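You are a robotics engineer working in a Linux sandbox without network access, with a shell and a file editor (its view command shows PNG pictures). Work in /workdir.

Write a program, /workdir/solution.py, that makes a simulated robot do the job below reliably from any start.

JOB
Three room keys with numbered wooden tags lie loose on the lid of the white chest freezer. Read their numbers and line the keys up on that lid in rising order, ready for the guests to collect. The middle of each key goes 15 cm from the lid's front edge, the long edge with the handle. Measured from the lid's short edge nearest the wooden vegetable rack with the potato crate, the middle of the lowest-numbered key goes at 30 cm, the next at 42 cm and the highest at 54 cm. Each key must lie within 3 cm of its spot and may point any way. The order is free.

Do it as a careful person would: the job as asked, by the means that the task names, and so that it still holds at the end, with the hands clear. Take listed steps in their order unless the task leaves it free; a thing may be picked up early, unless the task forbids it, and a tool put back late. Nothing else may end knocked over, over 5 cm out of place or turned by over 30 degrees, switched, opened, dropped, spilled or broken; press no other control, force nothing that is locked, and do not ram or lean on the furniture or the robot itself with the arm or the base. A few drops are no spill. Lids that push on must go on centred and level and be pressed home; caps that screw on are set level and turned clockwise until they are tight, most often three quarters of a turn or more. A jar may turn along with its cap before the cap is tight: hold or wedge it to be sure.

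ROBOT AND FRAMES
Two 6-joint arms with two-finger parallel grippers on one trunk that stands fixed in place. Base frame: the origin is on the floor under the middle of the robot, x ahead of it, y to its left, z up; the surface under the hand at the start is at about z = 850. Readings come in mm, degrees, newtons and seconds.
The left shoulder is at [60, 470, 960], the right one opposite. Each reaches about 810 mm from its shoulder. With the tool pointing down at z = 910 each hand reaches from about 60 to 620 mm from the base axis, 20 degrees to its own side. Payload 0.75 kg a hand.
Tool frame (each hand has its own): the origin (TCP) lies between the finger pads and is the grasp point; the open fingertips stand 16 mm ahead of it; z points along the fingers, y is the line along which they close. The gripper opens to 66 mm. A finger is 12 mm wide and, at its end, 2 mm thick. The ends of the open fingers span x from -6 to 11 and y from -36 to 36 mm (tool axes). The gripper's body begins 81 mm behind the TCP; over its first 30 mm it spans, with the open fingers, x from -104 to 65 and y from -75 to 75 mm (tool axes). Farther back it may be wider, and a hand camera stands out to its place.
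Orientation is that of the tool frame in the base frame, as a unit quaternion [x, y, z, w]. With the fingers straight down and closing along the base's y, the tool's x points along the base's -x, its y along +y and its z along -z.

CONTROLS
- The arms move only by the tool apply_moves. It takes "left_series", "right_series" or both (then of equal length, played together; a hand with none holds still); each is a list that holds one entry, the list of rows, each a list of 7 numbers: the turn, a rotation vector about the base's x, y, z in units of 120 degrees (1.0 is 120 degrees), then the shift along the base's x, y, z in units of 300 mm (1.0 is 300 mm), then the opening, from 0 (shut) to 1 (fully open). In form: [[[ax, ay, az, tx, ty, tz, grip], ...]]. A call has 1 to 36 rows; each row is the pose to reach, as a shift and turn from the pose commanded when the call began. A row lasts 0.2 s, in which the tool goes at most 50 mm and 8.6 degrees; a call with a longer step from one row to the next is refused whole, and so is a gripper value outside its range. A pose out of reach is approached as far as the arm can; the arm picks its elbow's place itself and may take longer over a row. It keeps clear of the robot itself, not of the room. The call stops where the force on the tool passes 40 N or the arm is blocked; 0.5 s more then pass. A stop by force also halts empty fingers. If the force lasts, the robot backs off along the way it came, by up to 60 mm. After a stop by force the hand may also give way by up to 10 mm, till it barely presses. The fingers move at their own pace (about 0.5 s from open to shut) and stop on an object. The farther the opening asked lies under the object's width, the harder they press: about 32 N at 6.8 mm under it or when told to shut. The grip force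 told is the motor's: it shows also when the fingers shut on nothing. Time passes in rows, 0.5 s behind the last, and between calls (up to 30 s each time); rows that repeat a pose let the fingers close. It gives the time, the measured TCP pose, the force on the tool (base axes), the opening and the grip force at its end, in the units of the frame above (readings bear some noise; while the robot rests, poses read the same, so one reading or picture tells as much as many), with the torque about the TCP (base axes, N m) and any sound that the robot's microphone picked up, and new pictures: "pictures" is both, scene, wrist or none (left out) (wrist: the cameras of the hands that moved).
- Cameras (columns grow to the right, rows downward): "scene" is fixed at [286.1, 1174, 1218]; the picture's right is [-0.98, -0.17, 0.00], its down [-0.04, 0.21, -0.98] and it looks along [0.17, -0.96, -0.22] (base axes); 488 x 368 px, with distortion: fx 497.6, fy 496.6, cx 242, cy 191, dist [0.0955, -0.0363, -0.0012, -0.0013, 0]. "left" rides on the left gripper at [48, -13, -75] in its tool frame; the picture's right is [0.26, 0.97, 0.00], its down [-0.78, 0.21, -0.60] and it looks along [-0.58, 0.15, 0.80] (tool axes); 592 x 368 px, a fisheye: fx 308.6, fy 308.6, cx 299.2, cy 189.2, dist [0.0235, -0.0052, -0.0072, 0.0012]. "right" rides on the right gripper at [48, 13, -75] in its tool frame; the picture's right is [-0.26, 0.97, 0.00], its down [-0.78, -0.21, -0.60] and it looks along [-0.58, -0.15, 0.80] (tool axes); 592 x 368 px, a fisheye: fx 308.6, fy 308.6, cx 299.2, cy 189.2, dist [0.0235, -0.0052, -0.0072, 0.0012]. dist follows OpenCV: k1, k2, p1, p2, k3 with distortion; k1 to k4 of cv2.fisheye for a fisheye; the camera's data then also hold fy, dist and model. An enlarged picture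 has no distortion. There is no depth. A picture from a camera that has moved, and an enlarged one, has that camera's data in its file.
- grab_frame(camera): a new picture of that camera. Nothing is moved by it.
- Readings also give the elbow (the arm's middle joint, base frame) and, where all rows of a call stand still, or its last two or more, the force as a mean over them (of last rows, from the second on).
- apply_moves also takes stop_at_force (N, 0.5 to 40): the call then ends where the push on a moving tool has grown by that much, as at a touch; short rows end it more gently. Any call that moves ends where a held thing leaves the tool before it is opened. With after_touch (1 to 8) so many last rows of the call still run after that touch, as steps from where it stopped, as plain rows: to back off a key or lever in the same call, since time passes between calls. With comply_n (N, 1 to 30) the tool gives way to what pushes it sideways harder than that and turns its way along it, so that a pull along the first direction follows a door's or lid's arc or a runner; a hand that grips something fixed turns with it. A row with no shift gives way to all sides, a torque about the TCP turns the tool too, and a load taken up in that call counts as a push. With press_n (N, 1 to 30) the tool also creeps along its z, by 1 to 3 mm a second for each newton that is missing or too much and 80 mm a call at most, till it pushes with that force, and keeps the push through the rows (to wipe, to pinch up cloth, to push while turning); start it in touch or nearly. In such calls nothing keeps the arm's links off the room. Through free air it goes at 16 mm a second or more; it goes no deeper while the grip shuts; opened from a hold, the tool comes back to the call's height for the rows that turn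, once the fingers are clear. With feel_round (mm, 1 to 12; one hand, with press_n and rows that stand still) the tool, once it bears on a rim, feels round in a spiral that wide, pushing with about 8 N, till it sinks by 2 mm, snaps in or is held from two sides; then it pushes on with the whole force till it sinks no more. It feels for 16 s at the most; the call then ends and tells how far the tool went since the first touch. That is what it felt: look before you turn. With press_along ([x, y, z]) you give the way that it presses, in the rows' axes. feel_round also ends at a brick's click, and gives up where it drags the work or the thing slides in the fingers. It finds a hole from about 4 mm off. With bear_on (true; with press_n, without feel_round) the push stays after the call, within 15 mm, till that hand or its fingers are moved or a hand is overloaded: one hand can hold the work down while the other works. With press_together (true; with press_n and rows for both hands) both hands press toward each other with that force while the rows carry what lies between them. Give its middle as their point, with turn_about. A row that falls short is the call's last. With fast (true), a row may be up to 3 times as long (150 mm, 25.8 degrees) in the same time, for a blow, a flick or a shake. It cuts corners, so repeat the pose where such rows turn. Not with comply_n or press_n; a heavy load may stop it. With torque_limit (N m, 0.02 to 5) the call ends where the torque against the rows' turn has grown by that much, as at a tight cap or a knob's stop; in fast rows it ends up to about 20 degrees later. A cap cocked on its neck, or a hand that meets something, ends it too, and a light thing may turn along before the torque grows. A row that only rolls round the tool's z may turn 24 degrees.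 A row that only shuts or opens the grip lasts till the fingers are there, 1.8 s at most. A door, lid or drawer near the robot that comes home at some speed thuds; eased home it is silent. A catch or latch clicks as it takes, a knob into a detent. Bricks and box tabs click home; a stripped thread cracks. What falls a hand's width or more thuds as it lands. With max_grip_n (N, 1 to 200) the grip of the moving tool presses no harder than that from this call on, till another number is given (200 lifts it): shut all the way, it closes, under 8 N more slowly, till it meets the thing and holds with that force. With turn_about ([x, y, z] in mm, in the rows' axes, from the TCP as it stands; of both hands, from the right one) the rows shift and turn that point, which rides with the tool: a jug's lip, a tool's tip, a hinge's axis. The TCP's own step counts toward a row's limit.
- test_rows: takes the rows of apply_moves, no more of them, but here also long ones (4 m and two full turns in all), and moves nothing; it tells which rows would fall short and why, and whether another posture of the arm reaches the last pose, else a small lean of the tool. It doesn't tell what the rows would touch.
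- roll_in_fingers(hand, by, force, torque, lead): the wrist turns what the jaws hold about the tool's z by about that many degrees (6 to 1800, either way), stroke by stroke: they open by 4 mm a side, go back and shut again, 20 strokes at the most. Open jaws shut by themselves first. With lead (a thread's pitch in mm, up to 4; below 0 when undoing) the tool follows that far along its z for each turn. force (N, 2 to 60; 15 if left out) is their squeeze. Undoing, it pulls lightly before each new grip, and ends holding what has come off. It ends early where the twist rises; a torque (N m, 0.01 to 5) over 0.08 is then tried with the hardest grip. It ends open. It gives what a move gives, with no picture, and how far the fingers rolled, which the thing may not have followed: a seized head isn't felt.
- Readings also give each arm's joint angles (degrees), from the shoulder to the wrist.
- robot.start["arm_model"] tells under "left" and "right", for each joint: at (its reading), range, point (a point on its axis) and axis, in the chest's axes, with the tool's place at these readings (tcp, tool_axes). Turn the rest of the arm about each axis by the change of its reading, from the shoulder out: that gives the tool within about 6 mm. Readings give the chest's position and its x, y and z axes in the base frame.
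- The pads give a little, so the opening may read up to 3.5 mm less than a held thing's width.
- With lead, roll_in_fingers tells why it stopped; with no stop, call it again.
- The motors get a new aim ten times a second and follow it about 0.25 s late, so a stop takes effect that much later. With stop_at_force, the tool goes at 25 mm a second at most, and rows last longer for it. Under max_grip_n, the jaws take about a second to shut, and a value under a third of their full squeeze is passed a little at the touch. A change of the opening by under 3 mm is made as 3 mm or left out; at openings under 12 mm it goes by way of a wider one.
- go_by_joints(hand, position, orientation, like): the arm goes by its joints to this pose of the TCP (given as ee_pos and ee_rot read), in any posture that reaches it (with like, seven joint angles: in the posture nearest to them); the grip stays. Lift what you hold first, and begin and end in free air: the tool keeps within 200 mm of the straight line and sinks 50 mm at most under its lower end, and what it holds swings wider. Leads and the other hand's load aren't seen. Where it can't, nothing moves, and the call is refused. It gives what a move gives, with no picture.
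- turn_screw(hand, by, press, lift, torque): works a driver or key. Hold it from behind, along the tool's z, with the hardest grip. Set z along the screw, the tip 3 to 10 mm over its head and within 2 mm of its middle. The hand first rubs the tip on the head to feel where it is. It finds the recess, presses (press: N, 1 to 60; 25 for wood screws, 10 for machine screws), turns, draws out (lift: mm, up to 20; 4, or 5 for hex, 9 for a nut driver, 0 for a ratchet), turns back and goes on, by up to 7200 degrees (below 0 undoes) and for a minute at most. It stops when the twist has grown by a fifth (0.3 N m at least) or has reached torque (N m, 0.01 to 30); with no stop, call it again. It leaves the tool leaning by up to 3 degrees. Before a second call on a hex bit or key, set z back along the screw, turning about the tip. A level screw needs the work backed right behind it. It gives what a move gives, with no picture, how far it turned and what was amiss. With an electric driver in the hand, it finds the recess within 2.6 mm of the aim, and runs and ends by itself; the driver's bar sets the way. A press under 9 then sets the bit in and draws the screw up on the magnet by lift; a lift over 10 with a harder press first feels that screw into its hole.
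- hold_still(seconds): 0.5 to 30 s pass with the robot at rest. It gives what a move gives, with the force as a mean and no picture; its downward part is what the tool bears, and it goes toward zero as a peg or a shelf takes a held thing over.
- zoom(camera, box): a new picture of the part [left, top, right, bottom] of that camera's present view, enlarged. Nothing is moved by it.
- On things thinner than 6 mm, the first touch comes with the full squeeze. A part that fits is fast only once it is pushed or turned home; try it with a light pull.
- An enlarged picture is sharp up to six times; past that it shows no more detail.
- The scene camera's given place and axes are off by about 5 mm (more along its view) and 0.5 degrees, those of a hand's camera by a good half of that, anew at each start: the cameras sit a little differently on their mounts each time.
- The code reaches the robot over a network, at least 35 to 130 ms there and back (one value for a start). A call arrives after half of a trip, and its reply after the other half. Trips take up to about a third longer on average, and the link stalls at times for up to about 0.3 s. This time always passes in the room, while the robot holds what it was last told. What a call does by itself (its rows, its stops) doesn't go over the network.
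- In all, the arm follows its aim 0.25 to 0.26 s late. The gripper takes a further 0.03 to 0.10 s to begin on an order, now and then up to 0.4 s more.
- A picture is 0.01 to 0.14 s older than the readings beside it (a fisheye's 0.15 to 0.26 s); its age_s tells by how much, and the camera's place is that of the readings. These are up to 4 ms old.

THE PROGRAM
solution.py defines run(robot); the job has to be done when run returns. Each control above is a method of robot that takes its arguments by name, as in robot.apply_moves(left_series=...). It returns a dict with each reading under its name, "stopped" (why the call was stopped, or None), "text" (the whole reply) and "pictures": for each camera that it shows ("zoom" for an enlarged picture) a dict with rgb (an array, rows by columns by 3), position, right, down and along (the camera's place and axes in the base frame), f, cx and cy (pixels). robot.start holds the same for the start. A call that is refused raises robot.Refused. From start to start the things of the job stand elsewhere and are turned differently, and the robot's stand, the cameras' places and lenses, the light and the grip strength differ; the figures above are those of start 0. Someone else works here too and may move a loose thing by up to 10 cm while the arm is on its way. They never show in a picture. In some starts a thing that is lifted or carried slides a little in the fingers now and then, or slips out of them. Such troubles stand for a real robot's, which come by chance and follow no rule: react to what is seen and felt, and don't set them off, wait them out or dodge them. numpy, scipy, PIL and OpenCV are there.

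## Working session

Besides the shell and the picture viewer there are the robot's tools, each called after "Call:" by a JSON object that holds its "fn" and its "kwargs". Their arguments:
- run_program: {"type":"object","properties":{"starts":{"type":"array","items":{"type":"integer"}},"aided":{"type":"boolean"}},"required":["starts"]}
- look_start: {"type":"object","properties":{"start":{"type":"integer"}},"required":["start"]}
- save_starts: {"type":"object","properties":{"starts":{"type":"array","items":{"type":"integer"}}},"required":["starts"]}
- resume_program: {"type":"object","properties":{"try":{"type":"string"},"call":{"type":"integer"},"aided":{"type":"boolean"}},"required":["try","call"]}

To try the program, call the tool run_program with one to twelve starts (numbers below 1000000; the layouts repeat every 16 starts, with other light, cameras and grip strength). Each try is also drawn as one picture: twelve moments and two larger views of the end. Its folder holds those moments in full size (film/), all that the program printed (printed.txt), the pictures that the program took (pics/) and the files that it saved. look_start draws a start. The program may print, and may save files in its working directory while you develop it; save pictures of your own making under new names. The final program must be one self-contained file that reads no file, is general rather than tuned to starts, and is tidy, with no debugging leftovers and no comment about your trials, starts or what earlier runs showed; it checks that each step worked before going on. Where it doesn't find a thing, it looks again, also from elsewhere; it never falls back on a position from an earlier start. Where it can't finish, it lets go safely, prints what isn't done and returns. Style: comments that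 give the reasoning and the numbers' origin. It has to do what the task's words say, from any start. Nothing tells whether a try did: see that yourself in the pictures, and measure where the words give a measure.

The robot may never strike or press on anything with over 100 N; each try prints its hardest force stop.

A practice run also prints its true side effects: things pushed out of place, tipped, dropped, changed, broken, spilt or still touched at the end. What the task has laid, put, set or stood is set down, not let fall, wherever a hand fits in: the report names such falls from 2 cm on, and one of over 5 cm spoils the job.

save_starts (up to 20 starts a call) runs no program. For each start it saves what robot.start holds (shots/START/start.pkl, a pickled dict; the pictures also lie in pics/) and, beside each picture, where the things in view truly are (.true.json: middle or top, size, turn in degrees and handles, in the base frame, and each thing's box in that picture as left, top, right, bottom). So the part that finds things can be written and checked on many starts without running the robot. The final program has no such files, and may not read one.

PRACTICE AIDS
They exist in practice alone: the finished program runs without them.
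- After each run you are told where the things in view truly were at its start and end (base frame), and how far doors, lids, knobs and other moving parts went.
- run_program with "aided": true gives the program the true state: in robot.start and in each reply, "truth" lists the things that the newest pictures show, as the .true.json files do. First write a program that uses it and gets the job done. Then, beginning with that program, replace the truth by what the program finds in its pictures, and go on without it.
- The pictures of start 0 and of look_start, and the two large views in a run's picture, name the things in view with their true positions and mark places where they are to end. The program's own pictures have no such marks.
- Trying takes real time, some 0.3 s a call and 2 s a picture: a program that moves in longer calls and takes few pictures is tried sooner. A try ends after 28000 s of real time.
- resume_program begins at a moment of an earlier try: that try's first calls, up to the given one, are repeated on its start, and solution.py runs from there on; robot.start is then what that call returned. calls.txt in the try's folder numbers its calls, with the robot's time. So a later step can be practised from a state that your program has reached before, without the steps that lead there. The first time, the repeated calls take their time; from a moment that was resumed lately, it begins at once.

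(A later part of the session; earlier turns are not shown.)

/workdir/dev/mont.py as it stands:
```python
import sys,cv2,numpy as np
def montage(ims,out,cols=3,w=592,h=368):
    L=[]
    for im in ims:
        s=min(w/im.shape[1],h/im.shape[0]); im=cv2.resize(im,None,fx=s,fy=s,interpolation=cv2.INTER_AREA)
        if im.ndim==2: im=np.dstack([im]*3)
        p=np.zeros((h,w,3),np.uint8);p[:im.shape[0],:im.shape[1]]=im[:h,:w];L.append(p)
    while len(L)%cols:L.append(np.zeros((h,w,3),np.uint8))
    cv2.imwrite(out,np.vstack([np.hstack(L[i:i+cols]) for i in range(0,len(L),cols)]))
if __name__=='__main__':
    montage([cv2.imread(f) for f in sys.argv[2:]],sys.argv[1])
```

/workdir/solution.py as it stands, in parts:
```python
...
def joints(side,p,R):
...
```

View /workdir/dev/m.png

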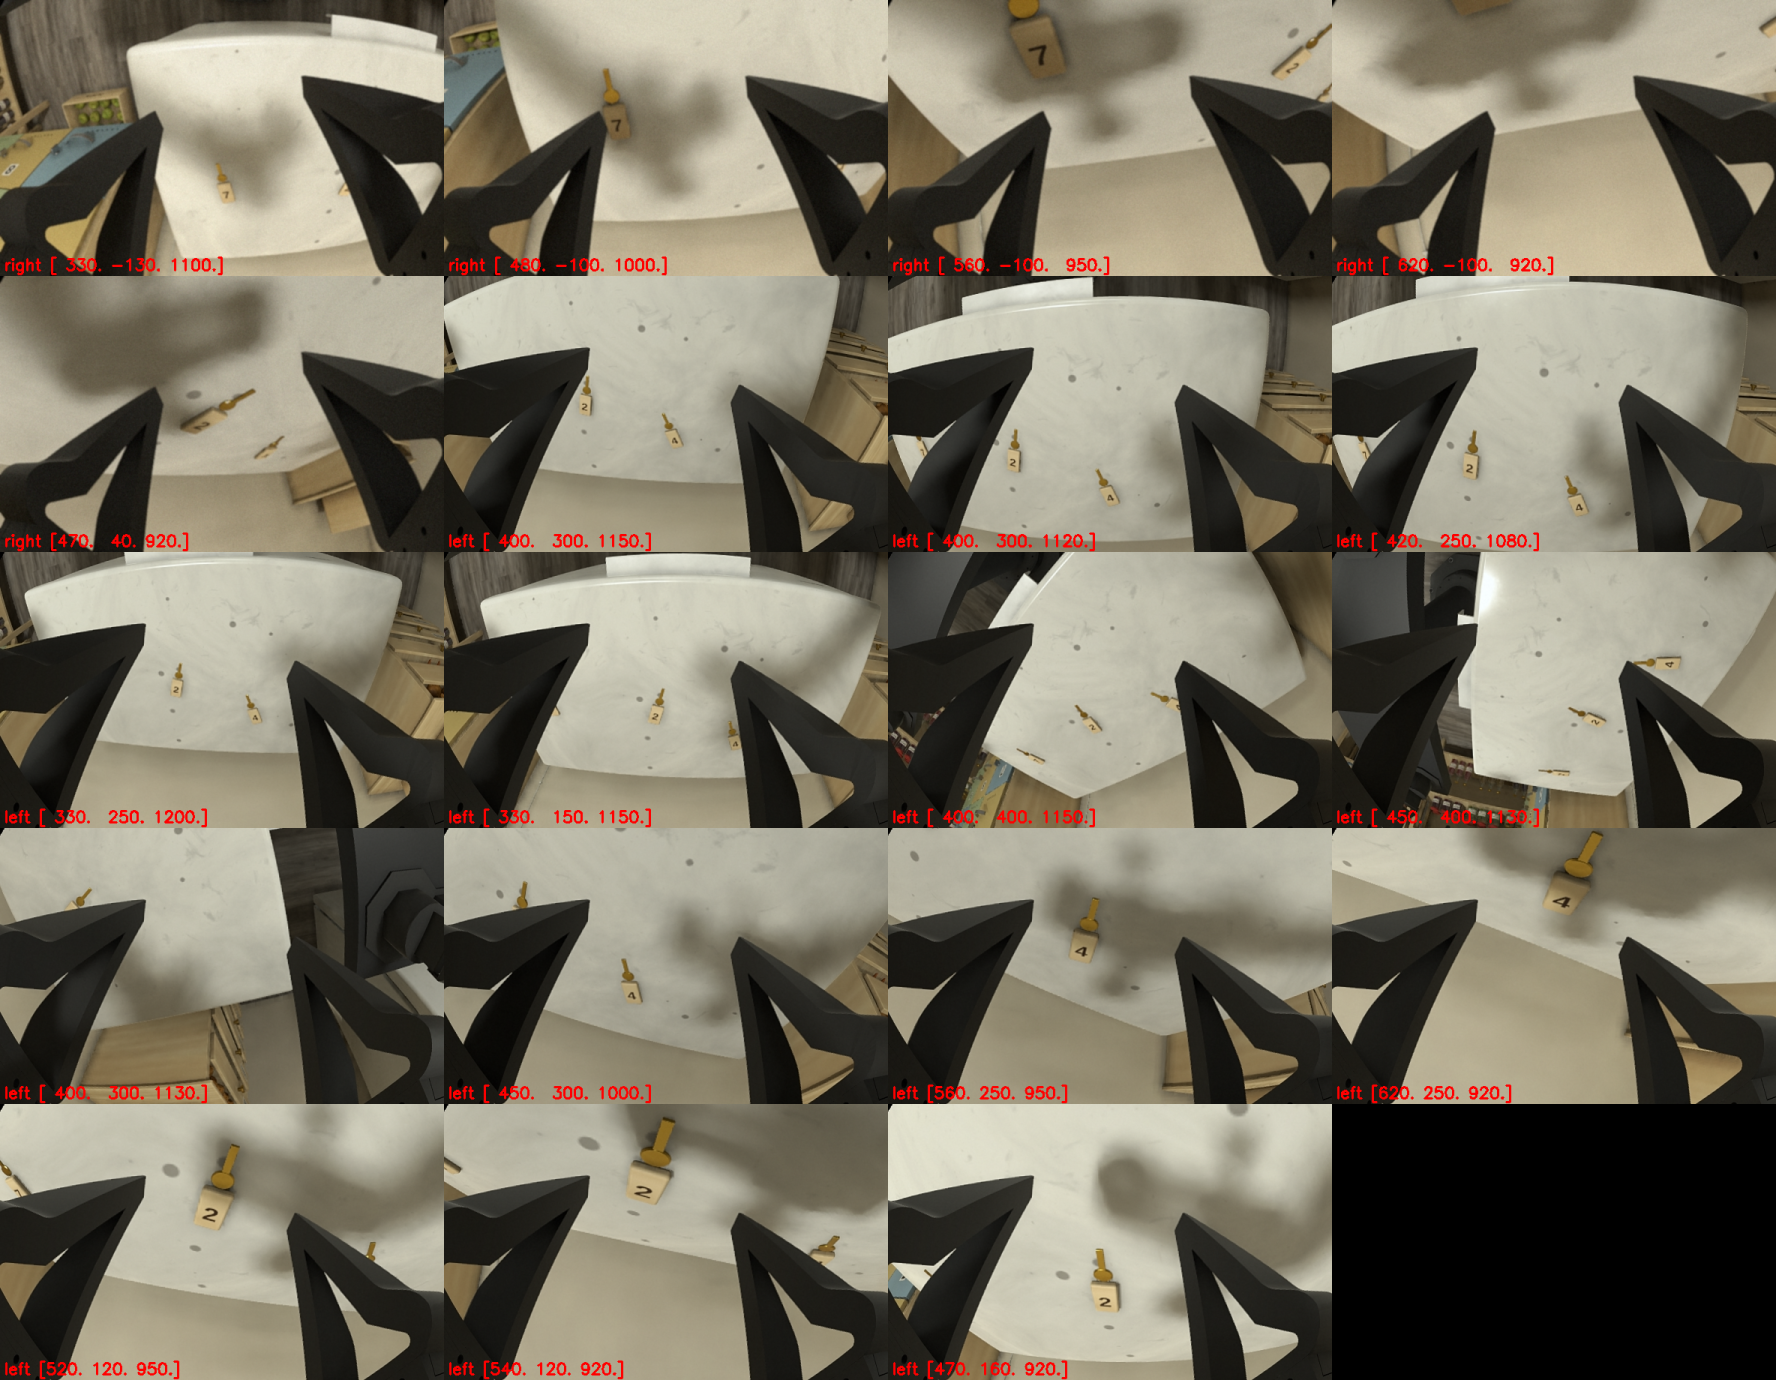

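```bash
cd /workdir; cat > dev/cam.py <<'E'
import numpy as np,cv2,pickle
from scipy.spatial.transform import Rotation as Rot
class Cam:
    def __init__(s,p):
        s.rgb=p['rgb'];s.pos=np.array(p['position'],float)
        s.R=Rot.from_matrix(np.array([p['right'],p['down'],p['along']]).T).as_matrix()
        s.f=np.array([p['f'],p.get('fy',p['f'])]);s.c=np.array([p['cx'],p['cy']]);s.model=p.get('model');s.dist=p.get('dist')
    def moved(s,x):
        import copy;c=copy.copy(s);c.pos=s.pos+x[3:6];c.R=Rot.from_rotvec(x[:3],degrees=True).as_matrix()@s.R;return c
    def proj(s,P):
        q=(np.asarray(P,float)-s.pos)@s.R
        if s.model=='fisheye':
            r=np.hypot(q[...,0],q[...,1])+1e-9;t=np.arctan2(r,q[...,2]);k=s.dist;t2=t*t
            d=t*(1+t2*(k[0]+t2*(k[1]+t2*(k[2]+t2*k[3]))))
            u=q[...,:2]*(d/r)[...,None]
        else:
            u=q[...,:2]/np.maximum(q[...,2:],1e-3)
            if s.dist is not None:
                k1,k2,p1,p2,k3=s.dist;x,y=u[...,0],u[...,1];r2=np.minimum(x*x+y*y,1.0);g=1+r2*(k1+r2*(k2+r2*k3))
                u=np.stack([x*g+2*p1*x*y+p2*(r2+2*x*x),y*g+p1*(r2+2*y*y)+2*p2*x*y],-1)
        return u*s.f+s.c
    def ortho(s,x0=270,x1=890,y0=-330,y1=630,res=1.,z=850):
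        X,Y=np.meshgrid(np.arange(x0,x1,res),np.arange(y0,y1,res),indexing='ij')
        uv=s.proj(np.stack([X,Y,X*0+z],-1)).astype(np.float32)
        return cv2.remap(s.rgb,uv[...,0],uv[...,1],cv2.INTER_LINEAR)
E
cat > dev/o1.py <<'E'
from cam import *
from mont import montage
ims=[]
for r in (0,16,32):
    L=pickle.load(open(f'/workdir/runs/005_start{r}/log.pkl','rb'))
    S=[l for l in L if l[0]=='s']
    for i in (0,9,10):
        t,s,p,q,o=S[i];c=Cam(o['pictures'][s]);im=c.ortho()
        cv2.rectangle(im,(-280+330,320-270),(580+330,840-270),(255,0,0),2)
        for x,y in ((577,111),(658,282),(567,-145)): cv2.drawMarker(im,(y+330,x-270),(255,0,0),0,15,2)
        ims.append(im[...,::-1])
montage(ims,'/workdir/dev/m.png',3,576,372)
E
cd dev; python3 o1.py
```

```text
(no output)
```

View /workdir/dev/m.png

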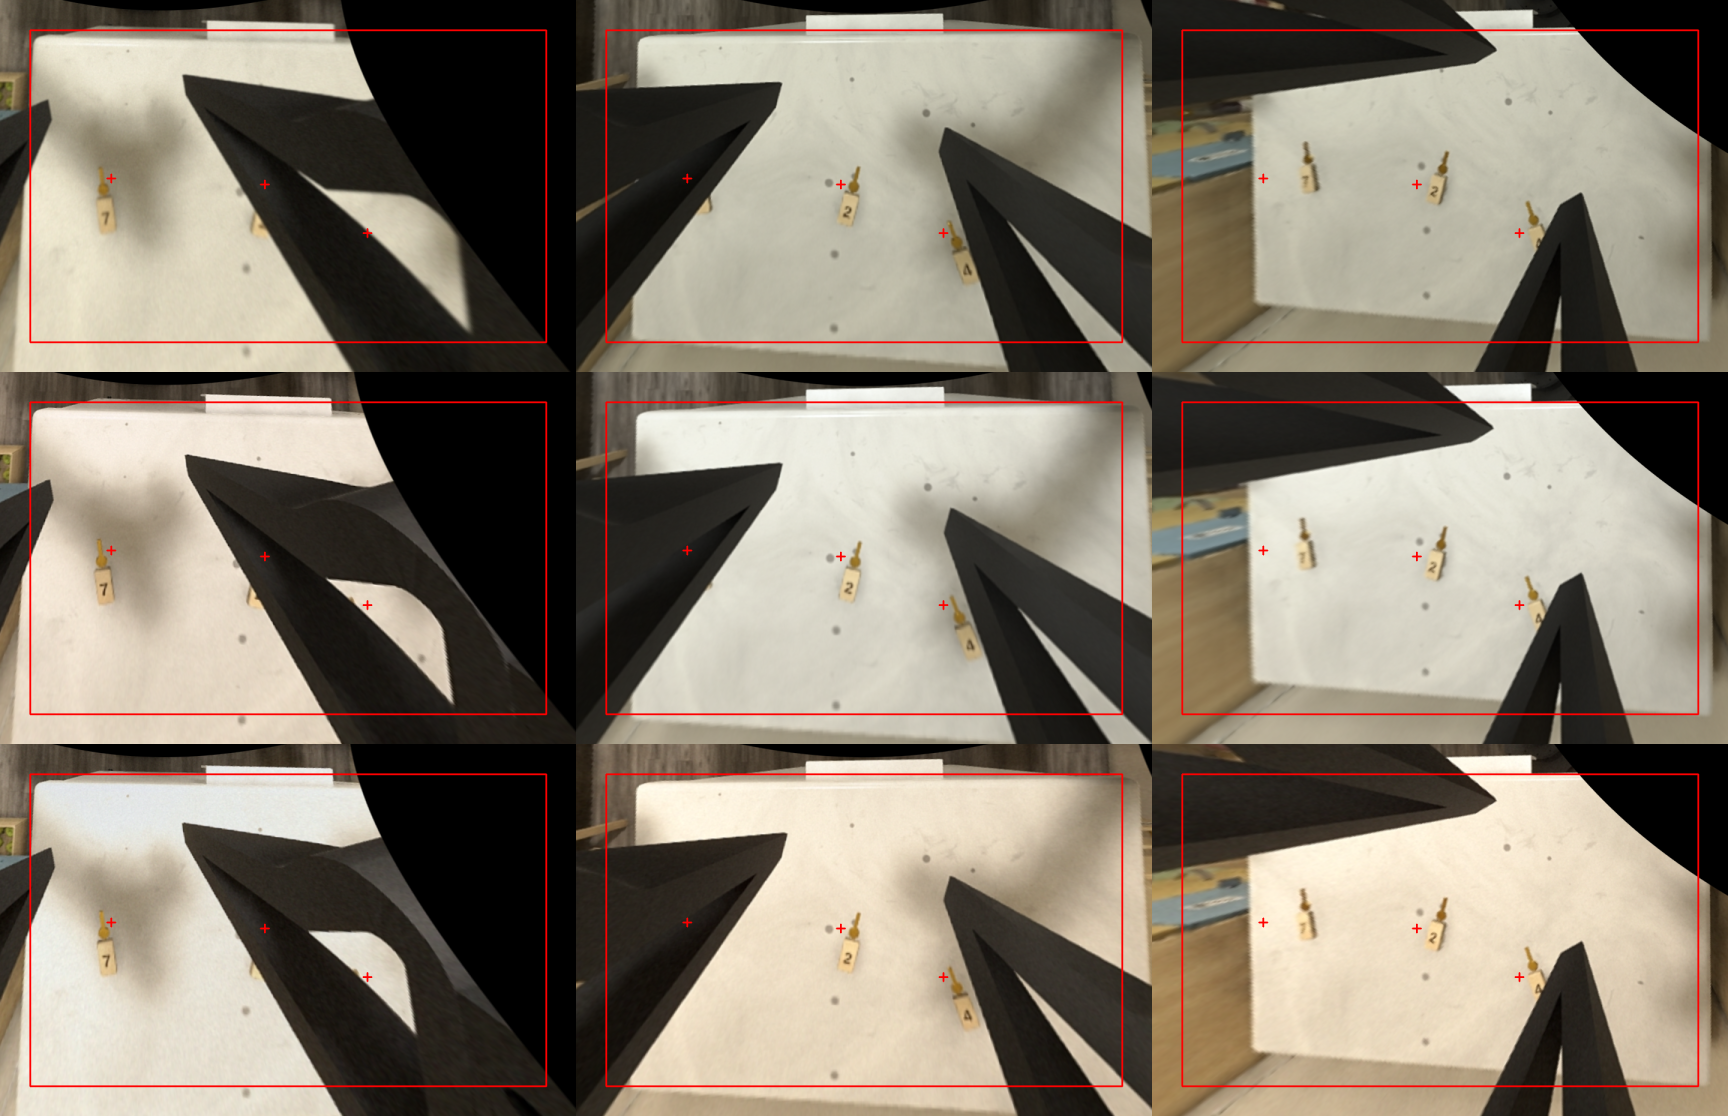

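```bash
cd /workdir/dev; cat > gt0.py <<'E'
from cam import *
from scipy.optimize import least_squares
L=pickle.load(open(f'/workdir/runs/005_start0/log.pkl','rb'))
S=[l for l in L if l[0]=='s']
def P(u,v,col): return [270+v/0.6,-330+(u-576*col)/0.6,850]
out=[]
for i,col,pts in ((9,1,[((638,37),(320,-280)),((1143,36),(320,580)),((851,195),(577,111)),((961,253),(658,282)),((632,338),(840,-280))]),(10,2,[((1309,168),(567,-145)),((1440,178),(577,111)),((1254,302),(840,-280)),((1710,341),(840,580))])):
    t,s,p,q,o=S[i];c=Cam(o['pictures'][s])
    uv=c.proj([P(*a,col) for a,b in pts]);W=[[*b,850] for a,b in pts]
    r=least_squares(lambda x:np.r_[(c.moved(x).proj(W)-uv).ravel(),x[3:]/8],np.zeros(6));print(r.x.round(1),r.fun.round(1))
    out.append(c.moved(r.x).ortho()[...,::-1])
cv2.imwrite('m.png',np.hstack(out))
E
python3 gt0.py
```

```text
[-3.8  2.7 -0.7  4.3  9.7 10.4] [ 0.6  1.4  1.6  0.9  1.  -1.5 -1.3 -1.7 -1.7  1.6  0.5  1.2  1.3]
[ -3.8  -1.8  -0.1 -12.2   5.3  -2.9] [-0.3 -0.4 -0.3 -0.6  0.6  0.9  0.   0.1 -1.5  0.7 -0.4]
```

View /workdir/dev/m.png

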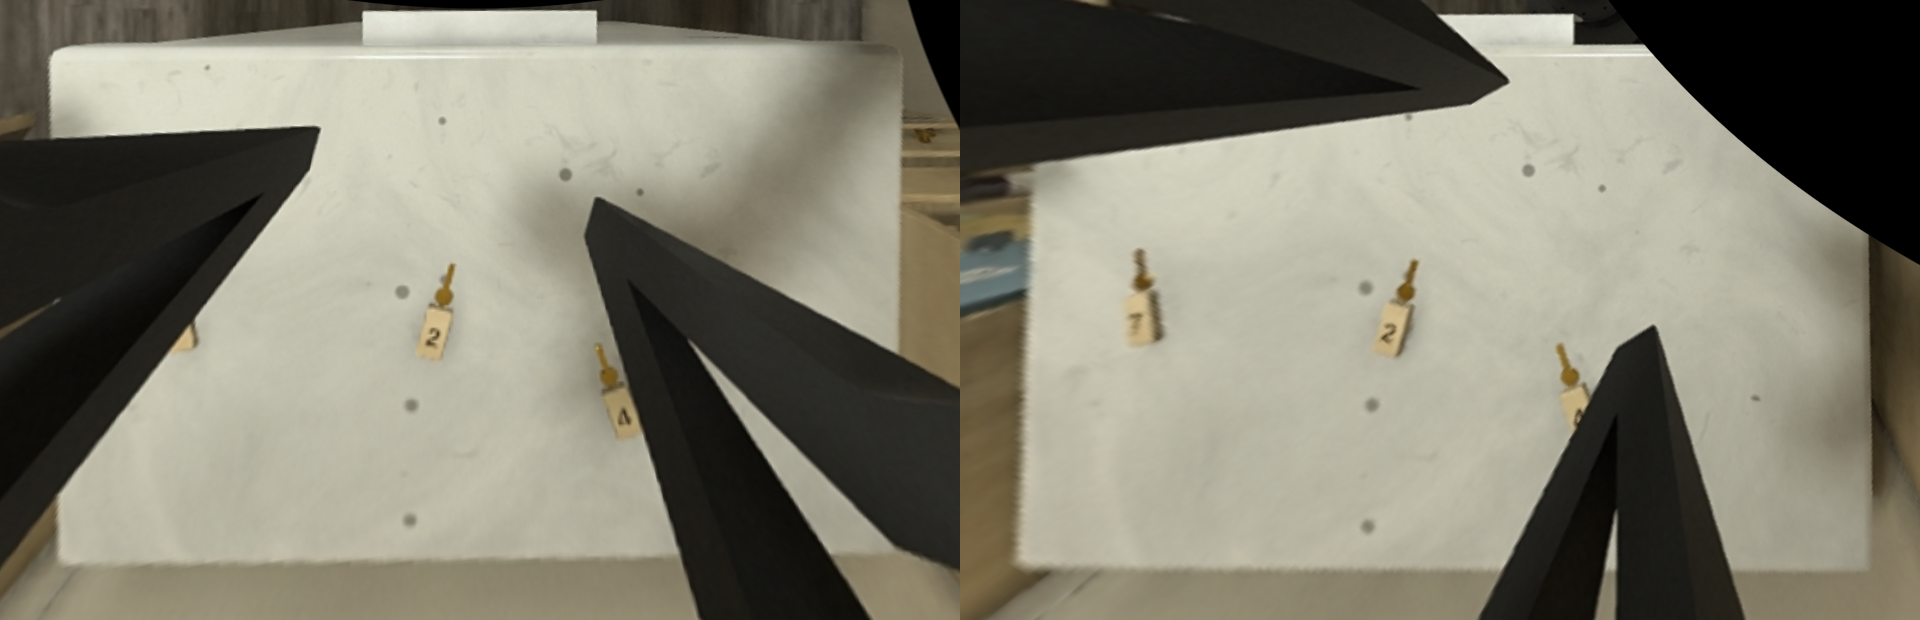

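```bash
cd /workdir/dev; cat > gt1.py <<'E'
from cam import *
import json,glob,os
from scipy.optimize import least_squares
from scipy import ndimage as ni
from scipy.spatial import cKDTree
def feats(c,dx,dy):
    x0,y0=250+dx,-380+dy
    im=c.ortho(x0,x0+720,y0,y0+1060).astype(np.float32)+2
    g=np.log(im.mean(2));yl=np.log((im[...,0]+im[...,1])/2/im[...,2])
    ok=ni.binary_erosion(ni.binary_opening(im.mean(2)<55,iterations=5)==0,iterations=9)
    d=ni.gaussian_filter(g,8)-ni.gaussian_filter(g,3)
    yb=yl-cv2.medianBlur(np.clip(yl*80+80,0,255).astype(np.uint8),61)/80+1
    near=ni.maximum_filter(ni.gaussian_filter(yb,3),21)>0.15
    pk=(d==ni.maximum_filter(d,15))&(d>0.06)&ok&~near
    S=[]
    for i,j in np.argwhere(pk):
        w=np.clip(d[i-6:i+7,j-6:j+7]-0.5*d[i,j],0,None)
        if w.shape==(13,13): a,b=ni.center_of_mass(w);S.append([x0+i+a-6,y0+j+b-6,850])
    b=ni.gaussian_filter((yb>0.75).astype(np.float32),5)
    B=[]
    for i,j in np.argwhere((b==ni.maximum_filter(b,41))&(b>0.65)&ok):
        w=np.clip(b[i-6:i+7,j-6:j+7]-0.85*b[i,j],0,None)
        if w.shape==(13,13): a,e=ni.center_of_mass(w);B.append([x0+i+a-6,y0+j+e-6,850])
    return (c.proj(S) if S else np.zeros((0,2))),(c.proj(B) if B else np.zeros((0,2)))
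def load():
    V=[]
    def keys(th): return [(t['centre'][0],t['centre'][1],t['yaw']-90,t['name'].split()[-1]) for t in th.values() if t['name'].startswith('key')]
    for s in sorted(int(x) for x in os.listdir('/workdir/shots')):
        d=pickle.load(open(f'/workdir/shots/{s}/start.pkl','rb'));th={}
        for c in ('scene','left','right'):
            for t in json.load(open(f'/workdir/shots/{s}/pics/000_{c}.true.json'))['things']: th[t['name']]=t
        l=th['berry freezer lid']['centre']
        for c in ('scene','left','right'):
            V.append(dict(start=s,side=c,o=d,cam=Cam(d['pictures'][c]),keys=keys(th),off=np.array([l[0]-578,l[1]-150,0]),tag='start'))
    for r in (0,16,32):
        for t,s,p,q,o in pickle.load(open(f'/workdir/runs/005_start{r}/log.pkl','rb')):
            if s in o.get('pictures',{}): V.append(dict(start=r,side=s,o=o,cam=Cam(o['pictures'][s]),keys=V[0]['keys'],off=np.zeros(3),tag=t))
    return V
if __name__=='__main__':
    V=[v for v in load() if v['side']!='scene']
    M=np.array([[270+v,u-330,850.] for u,v in [(207,68),(442,121),(565,175),(640,192),(402,292),(411,405),(410,521),(795,398)]])
    for v in V: v['S'],v['B']=feats(v['cam'],*v['off'][:2])
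    def bows(v,b): return np.array([[x-b*np.cos(np.radians(a)),y-b*np.sin(np.radians(a)),854] for x,y,a,_ in v['keys']])
    G=np.array([[a,b,0,0,0,0] for a in np.arange(-7,7.1,.7) for b in np.arange(-7,7.1,.7)])
    bo=12
    def match(v,x,th):
        c=v['cam'].moved(x);m=[];cost=0
        for k,(W,U) in enumerate(((M+v['off'],v['S']),(bows(v,bo),v['B']))):
            if len(U):
                D=np.linalg.norm(c.proj(W)[:,None]-U[None],axis=2)
                for i in range(len(W)):
                    j=D[i].argmin();cost+=min(D[i,j],th)
                    if D[i,j]<th and D[:,j].argmin()==i:m.append((k,i,U[j]))
        return m,cost
    def res(v,x,M,bo):
        W=[(M[i]+v['off'] if k==0 else bows(v,bo)[i]) for k,i,u in v['m']]
        return np.r_[(v['cam'].moved(x).proj(W)-[u for k,i,u in v['m']]).ravel()*2,x[:3]/10,x[3:]/30]
    for it in range(3):
        for v in V:
            th0=10 if v['cam'].pos[2]>1050 else 22
            x=min(G,key=lambda x:match(v,x,th0)[1])
            for th in (th0,8,4):
                v['m']=match(v,x,th)[0]
                if len(v['m'])>=2:x=least_squares(lambda x:res(v,x,M,bo),x,loss='soft_l1').x
            v['x']=x
        U=[v for v in V if len(v['m'])>=5]
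        n=len(M)
        def f(p):
            MM=np.c_[p[:2*n].reshape(-1,2),np.full(n,850)]
            return np.concatenate([res(v,p[2*n+1+6*i:2*n+7+6*i],MM,p[2*n]) for i,v in enumerate(U)])
        p0=np.r_[M[:,:2].ravel(),bo,np.concatenate([v['x'] for v in U])]
        sp=np.zeros((len(f(p0)),len(p0)),bool);sp[:,:2*n+1]=1;k=0
        for i,v in enumerate(U): l=2*len(v['m'])+6;sp[k:k+l,2*n+1+6*i:2*n+7+6*i]=1;k+=l
        r=least_squares(f,p0,jac_sparsity=sp,loss='soft_l1',x_scale='jac',max_nfev=40);p=r.x
        M=np.c_[p[:2*n].reshape(-1,2),np.full(n,850)];bo=p[2*n]
        for i,v in enumerate(U): v['x']=p[2*n+1+6*i:2*n+7+6*i]
        print(it,len(U),bo,np.sqrt(np.mean(r.fun**2)),M[:,:2].round(1).tolist())
        if it<2:
            new=[]
            for v in U:
                c=v['cam'].moved(v['x'])
                for u in v['S']:
                    w=least_squares(lambda w:c.proj([*w,850])-u,[580,150]).x-v['off'][:2]
                    if np.linalg.norm(M[:,:2]-w,axis=1).min()>15 and 340<w[0]<820 and -260<w[1]<560:new.append(w)
            new=np.array(new)
            while len(new):
                nb=cKDTree(new).query_ball_point(new,5);i=max(range(len(new)),key=lambda i:len(nb[i]))
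                if len(nb[i])<6:break
                w=new[nb[i]].mean(0);M=np.r_[M,[[*w,850]]];new=new[np.linalg.norm(new-w,axis=1)>15]
    np.save('spots.npy',M)
    pickle.dump([(v['start'],v['side'],v['tag'],v['x'],len(v['m'])) for v in V],open('gt.pkl','wb'))
    np.set_printoptions(suppress=True,linewidth=200)
    for v in sorted(V,key=lambda v:(v['tag']!='start',v['side'],v['start']%16,v['start'])):
        if len(v['m'])>=4 and (v['tag']=='start' and v['start']<20 or v['tag']!='start' and v['start']==0):
            o=v['o'];s=v['side'];x=v['x'];Rt=Rot.from_quat(o[s+'_ee_rot']);t=np.array(o[s+'_ee_pos'])
            dt=x[3:]+np.cross(np.radians(x[:3]),t-v['cam'].pos)
            j=o[s+'_joint angles'];az=Rot.from_euler('z',j[0]*(1 if s=='left' else -1),degrees=True)
            print(v['start'],s[0],v['tag'],len(v['m']),t.round(0),np.round(j[4:]),'rot(radial)',az.apply(x[:3]).round(1),'tcp',az.apply(dt).round(0),'wrist',az.apply(dt-np.cross(np.radians(x[:3]),Rt.apply([0,0,200]))).round(0))
E
time python3 gt1.py
```

```text
0 50 15.079092600280127 0.5024959593705745 [[339.2, -115.7], [391.5, 112.4], [444.7, 233.5], [462.8, 307.4], [561.0, 72.7], [675.1, 81.5], [792.0, 79.6], [669.1, 460.1]]
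1 79 15.74189196496874 0.5920420542266467 [[338.6, -115.5], [391.0, 112.3], [444.2, 233.4], [462.2, 307.3], [560.5, 72.6], [674.6, 81.3], [791.4, 79.3], [667.9, 459.7], [711.0, 386.7]]
2 80 15.788817394287673 0.5880222453654371 [[338.5, -115.5], [390.9, 112.3], [444.2, 233.4], [462.2, 307.2], [560.5, 72.6], [674.6, 81.3], [791.4, 79.3], [667.9, 459.7], [711.1, 386.8], [548.7, 114.7]]
0 l start 7 [ 375.  276. 1081.] [ 0. 95. 32.] rot(radial) [-3.7 -1.3  0.5] tcp [-2. -2. -1.] wrist [-6. 11. -1.]
16 l start 7 [ 338.  246. 1069.] [ 0. 92. 39.] rot(radial) [-3.7 -1.1  0.3] tcp [-2. -6. -3.] wrist [-5.  7. -3.]
1 l start 6 [ 440.  383. 1066.] [ 0. 94. 13.] rot(radial) [-2.6  0.6 -0.3] tcp [-5. -3.  5.] wrist [-3.  6.  5.]
17 l start 7 [ 358.  292. 1081.] [ 0. 94. 31.] rot(radial) [-2.8  0.6 -0.4] tcp [ 1. -3. -4.] wrist [ 3.  7. -4.]
2 l start 7 [ 332.  255. 1120.] [  0. 102.  38.] rot(radial) [-2.6 -0.5  0.6] tcp [-2. -4.  1.] wrist [-4.  5.  1.]
18 l start 7 [ 449.  368. 1052.] [ 0. 92. 14.] rot(radial) [-2.6 -0.7  0.9] tcp [-2. -3.  1.] wrist [-4.  6.  1.]
3 l start 6 [ 362.  287. 1069.] [-0. 92. 31.] rot(radial) [-2.9  1.3  6. ] tcp [-3. -2.  4.] wrist [2. 9. 4.]
4 l start 7 [ 363.  208. 1032.] [ 0. 87. 41.] rot(radial) [ 1.7 -1.1  0.9] tcp [ 3. -1. -4.] wrist [-0. -7. -4.]
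5 l start 6 [ 326.  263. 1075.] [ 0. 93. 38.] rot(radial) [-4.1 -1.2  1.8] tcp [-1. -6. -0.] wrist [-5.  8. -0.]
6 l start 5 [ 346.  236. 1070.] [ 0. 93. 39.] rot(radial) [ 1.5 -1.8 -0.1] tcp [ 4. -4.  0.] wrist [-2. -9.  0.]
7 l start 6 [ 379.  323. 1083.] [-0. 95. 25.] rot(radial) [ 1.6 -2.  -1.8] tcp [ 3. -4.  1.] wrist [ -4. -10.   1.]
8 l start 6 [ 393.  283. 1072.] [ 0. 94. 29.] rot(radial) [-0.8 -0.1  2.1] tcp [ 0. -3. -1.] wrist [ 0. -1. -1.]
9 l start 7 [ 439.  338. 1038.] [ 0. 89. 19.] rot(radial) [-1.5 -0.6  3.8] tcp [-2. -1.  0.] wrist [-5.  4.  0.]
10 l start 8 [ 306.  178. 1075.] [ 0. 95. 50.] rot(radial) [ 6.3  1.4 -3.5] tcp [ 7.  3. -3.] wrist [ 12. -19.  -3.]
11 l start 5 [ 380.  284. 1081.] [-0. 95. 30.] rot(radial) [ 3.9  2.  -0. ] tcp [ 1.  5. -1.] wrist [ 8. -9. -2.]
12 l start 5 [ 408.  372. 1096.] [ 0. 98. 16.] rot(radial) [-2.6  0.5  0.4] tcp [-6. -5.  5.] wrist [-4.  4.  5.]
13 l start 6 [ 322.  268. 1128.] [ -0. 103.  38.] rot(radial) [-1.2 -2.8  2.7] tcp [ 2. -6.  1.] wrist [-8. -2.  1.]
14 l start 7 [ 300.  189. 1109.] [  0. 101.  49.] rot(radial) [-1.1 -0.7 -2.4] tcp [ 1. -6. -1.] wrist [-1. -2. -1.]
15 l start 6 [ 300.  189. 1107.] [  0. 100.  50.] rot(radial) [ 1.6 -1.  -0.5] tcp [-1. -7.  4.] wrist [ -4. -12.   4.]
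0 r start 4 [ 340.  -98. 1008.] [-0. 89. 53.] rot(radial) [4.4 0.8 0.5] tcp [-7. -5.  1.] wrist [ -4. -21.   1.]
16 r start 7 [ 352.  -33. 1006.] [  0. 100.  56.] rot(radial) [4.3 0.6 1.5] tcp [-7. -4.  3.] wrist [ -4. -19.   3.]
1 r start 6 [ 352.  -35. 1007.] [  0. 100.  56.] rot(radial) [-0.6  0.3  0.4] tcp [-0. -3. -0.] wrist [ 1. -1. -0.]
17 r start 4 [ 284.  -59. 1046.] [ 0. 97. 61.] rot(radial) [ 0. -0.  0.] tcp [ 0.  0. -0.] wrist [-0. -0. -0.]
18 r start 4 [ 342.  -91. 1007.] [ 0. 90. 53.] rot(radial) [1.5 1.7 2. ] tcp [-2.  0.  7.] wrist [ 4. -5.  6.]
3 r start 4 [ 352.  -32. 1006.] [  0. 100.  56.] rot(radial) [-0.5  0.8 -0.8] tcp [-2. -4.  1.] wrist [ 1. -2.  1.]
6 r start 5 [ 286.  -50. 1066.] [  0. 103.  62.] rot(radial) [-3.7  0.6  1.1] tcp [ 3. -7. -1.] wrist [ 5.  6. -1.]
9 r start 6 [ 346.  -72. 1007.] [ 0. 93. 54.] rot(radial) [ 2.1 -2.2  0.9] tcp [ 1.  7. -1.] wrist [-7.  0. -1.]
10 r start 4 [ 344.  -82. 1007.] [ 0. 91. 54.] rot(radial) [ 0.7  0.1 -1. ] tcp [-2. -0. -1.] wrist [-1. -3. -1.]
11 r start 4 [ 288.  -36. 1070.] [  0. 107.  62.] rot(radial) [3.8 9.6 1.2] tcp [52.  1. 28.] wrist [ 85. -12.  27.]
12 r start 5 [ 289.   16. 1006.] [  0. 104.  65.] rot(radial) [-1.9 -0.5 -0.6] tcp [10.  5.  1.] wrist [ 8. 12.  1.]
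13 r start 5 [ 284.  -58. 1073.] [  0. 103.  61.] rot(radial) [ 0.   0.8 -0.4] tcp [ 6. 18. 26.] wrist [ 9. 18. 26.]
14 r start 4 [ 280.  -75. 1073.] [  0. 101.  61.] rot(radial) [0.4 0.1 0.2] tcp [-1. -7.  3.] wrist [-1. -8.  3.]
15 r start 4 [ 284.  -59. 1059.] [ -0. 100.  61.] rot(radial) [-5.9  8.5 -3.2] tcp [ 50. -19. -52.] wrist [ 80.   1. -53.]
0 l s 6 [ 399.  301. 1152.] [  0. 109.  11.] rot(radial) [-3.5 -1.3 -0.4] tcp [-0. -2. -0.] wrist [-5. 11. -1.]
0 l s 7 [ 398.  300. 1122.] [  3. 121.  11.] rot(radial) [-3.7 -1.4 -0.2] tcp [-1. -1. -1.] wrist [-6. 11. -1.]
0 l s 9 [ 418.  252. 1082.] [  5. 117.  16.] rot(radial) [-3.7 -1.4  0.2] tcp [-1. -1. -1.] wrist [-6. 12. -1.]
0 l s 7 [ 335.  243. 1191.] [ -2. 114.  24.] rot(radial) [-3.3 -1.3 -0.8] tcp [-1. -2.  0.] wrist [-5.  9.  1.]
0 l s 9 [ 330.  151. 1152.] [  0. 114.  35.] rot(radial) [-3.3 -1.4 -0.7] tcp [-2. -2. -0.] wrist [-7. 10. -0.]
0 l s 6 [ 403.  398. 1146.] [  1. 108. -48.] rot(radial) [-3.8 -1.3 -0.2] tcp [ 2. -4.  1.] wrist [-3. 10.  0.]
0 l s 7 [ 447.  401. 1131.] [  1. 108. -80.] rot(radial) [-3.9 -1.1 -0.1] tcp [ 1. -5.  0.] wrist [-3.  9. -0.]
0 l s 5 [ 450.  300. 1005.] [-4. 71. 26.] rot(radial) [-3.7 -1.1  1.4] tcp [-0.  0.  0.] wrist [-4. 12.  1.]
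0 l s 4 [518. 123. 931.] [-12.  56.  30.] rot(radial) [-3.4 -0.8  1.4] tcp [-1.  4.  1.] wrist [-3. 13.  2.]
0 l s 6 [538. 123. 901.] [-42.  29.  59.] rot(radial) [-3.5 -0.6  2. ] tcp [-4.  9.  1.] wrist [-3. 14.  4.]
0 l s 5 [466. 162. 911.] [ 0. 64.  2.] rot(radial) [0.4 1.5 1.8] tcp [ 5. -3.  6.] wrist [10. -5.  7.]
0 l touch 4 [466. 281. 884.] [-1. 53. 11.] rot(radial) [-3.5 -1.8  2.3] tcp [0. 2. 0.] wrist [-6. 13. -1.]
0 r s 4 [ 478. -102. 1003.] [-3. 88. 22.] rot(radial) [4.2 0.6 1. ] tcp [-4. -6. -0.] wrist [ -2. -21.   1.]
0 r h 5 [469. -20. 930.] [-4. 50. 10.] rot(radial) [ 3.5  0.8 -0.6] tcp [ -4. -13.   0.] wrist [ -2. -23.   2.]
real	0m55.678s
user	0m53.985s
sys	0m2.204s
```

```bash
cd /workdir/dev; cp ../solution.py exp1.py; cat > k1.py <<'E'
from gt1 import *
from mont import montage
np.set_printoptions(suppress=True,linewidth=200)
V=[v for v in load() if v['side']!='scene'];G=pickle.load(open('gt.pkl','rb'))
ims=[]
for v,g in zip(V,G):
    if g[4]<5: continue
    c=v['cam'].moved(g[3])
    for x,y,a,n in v['keys']:
        U,W=np.meshgrid(np.arange(-60,60,.5),np.arange(-30,30,.5),indexing='ij');a=np.radians(a)
        uv=c.proj(np.stack([x+U*np.cos(a)-W*np.sin(a),y+U*np.sin(a)+W*np.cos(a),U*0+854],-1)).astype(np.float32)
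        im=cv2.remap(c.rgb,uv[...,0],uv[...,1],cv2.INTER_CUBIC)
        if (im.mean(2)<45).mean()>0.05: continue
        f=im.astype(float)+8;yl=np.log((f[...,0]+f[...,1])/2/f[...,2]);bg=np.median(yl[:,:15])
        ims.append(np.hstack([im[...,::-1],np.dstack([np.clip((yl-bg)*200+30,0,255).astype(np.uint8)]*3)]))
print(len(ims))
montage(ims[::3][:40],'m.png',8,240,240)
from exp1 import joints
L=pickle.load(open(f'/workdir/runs/005_start16/log.pkl','rb'));prev={}
for t,s,p,q,o in L:
    j=joints(s,p,Rot.from_quat(q));m=joints(s,np.array(o[s+'_ee_pos']),Rot.from_quat(o[s+'_ee_rot']))
    if s in prev and t in('s','h','up',''):print(t,s[0],'move',(j-prev[s]).round(0),'err',(m-j).round(1),(np.array(o[s+'_ee_pos'])-p).round(0))
    prev[s]=m
E
python3 k1.py
```

```text
101
s r move [ -9.  19. -12.  -4. -17. -19.] err [-0.3 -0.5 -0.1  0.9  0.9 -0.5] [-3. -2.  4.]
s r move [ -2.  -2.  21. -13. -42.   6.] err [-0.4  1.3  0.3  2.3 -0.1 -2.1] [ -2.  -1. -18.]
s r move [ -3.   6.  -4.  -9. -14.   6.] err [-0.4 -1.1  1.6  2.7 -0.5 -2.6] [-5. -2.  0.]
s r move [ 15.   5. -14.  19.  21. -27.] err [-0.6 -0.7  0.7  1.8  0.5 -1.4] [-1. -4.  2.]
h r move [ -2. -12.  16.  -7.  -4.  11.] err [-0.3  1.7 -0.3  2.   0.6 -1.9] [ -3.   0. -18.]
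h r move [ 0.  1.  5. -3. -8.  3.] err [-0.3 -1.   0.1  2.3  0.5 -2.2] [-2.  0.  8.]
h r move [ 0. -2. -3. -1.  7.  1.] err [-0.3  1.4  1.4  1.9 -0.3 -1.9] [ -6.  -5. -23.]
up r move [ 0. -4. -6. -1.  8.  1.] err [-0.4  1.8 -0.6  1.9  3.1 -1.8] [ -6.  -5. -20.]
 r move [-13. -47.  39.   4.  34.  15.] err [-0.6  1.  -2.3  1.   3.  -1. ] [-1.  0.  7.]
s l move [ 1.  9. -6. -2. 11.  0.] err [ 0.3 -0.2 -0.1 -0.7  0.1 -0.2] [-1.  0.  2.]
s l move [-5.  8. -4. -0. -4. -4.] err [ 0.5 -0.3  0.4 -0.7  0.2 -0. ] [-1.  2.  1.]
s l move [-11. -23.   7.   7.  -4.  -8.] err [ 0.4  1.9 -0.8 -0.9  0.3  0.1] [ 6. -5. -8.]
s l move [-10.  13. -10.  -1.  -0. -11.] err [ 0.4  0.2 -0.8 -0.5  0.2  0.3] [2. 0. 2.]
s l move [ 38. -17.  23.   0.  -6.  83.] err [ 0.7  2.2 -1.6 -1.2  1.5  0. ] [ 5. -1. -5.]
s l move [ 1.  7. -6.  1. -3. 31.] err [ 0.2  1.2 -2.  -0.7  2.6 -0.2] [-2. -1.  2.]
s l move [ -17.   -5.    7.    1.   -4. -166.] err [-0.1  1.4 -0.2  0.5 -0.1  0.1] [ 5. -2. -8.]
s l move [  1.   0.  24.   4. -34.  60.] err [ 0.1 -0.7 -0.1 -0.5  0.4  0.2] [-2. -0.  6.]
s l move [ -5.  22. -19.  17.  -8. -31.] err [ 0.3 -0.8  1.5 -0.4 -0.7  0.4] [-4.  3. -2.]
s l move [ -2.   8.  -0.  27. -13. -21.] err [ 0.3 -0.8  1.1 -0.3 -1.   0.3] [-1.  2.  1.]
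s l move [ -9.  -4.  -7. -35.   9.  47.] err [ 0.4  1.3  1.4 -0.7 -0.9  0.7] [ -2.   4. -22.]
s l move [ -2.  -4.  17.  31. -28. -29.] err [ 0.4  1.7  0.4 -0.6 -0.8  0.8] [ -0.   3. -20.]
s l move [  5.  -3. -10. -41.  36.  56.] err [ 0.2  0.5  0.8 -0.9 -0.1  0.6] [-4.  2. -9.]
h l move [ 11. -14.  14.   3.  -1. -10.] err [ 0.3  1.6 -0.  -1.1 -0.   1.2] [ -1.  -1. -12.]
h l move [-0.  2.  5.  1. -9. -2.] err [ 0.3 -0.7  0.  -1.3  0.4  1.2] [-1. -0.  5.]
h l move [-0. -3. -3.  1.  7. -1.] err [ 0.3  1.5  1.  -1.1 -0.1  1.1] [ -6.   2. -16.]
up l move [-0. -5. -6.  1. 10. -1.] err [ 0.3  1.4  0.5 -1.   0.1  0.9] [ -3.   1. -14.]
h l move [  0.  30. -43.  10. -24.  -5.] err [ 0.1 -0.7  1.5 -1.6 -0.1  1.7] [-5.  0. -3.]
h l move [-0.  3.  3.  4. -7. -4.] err [ 0.2 -0.6  0.4 -2.1 -0.1  2.4] [-1. -0.  4.]
h l move [-0. -2. -3. -1.  7.  0.] err [ 0.3  2.   1.1 -2.2 -0.3  2.2] [ -6.   2. -33.]
up l move [-0. -5. -6. -0.  8.  1.] err [ 0.2  2.1 -1.6 -2.5  4.   2.6] [ -6.   1. -24.]
```

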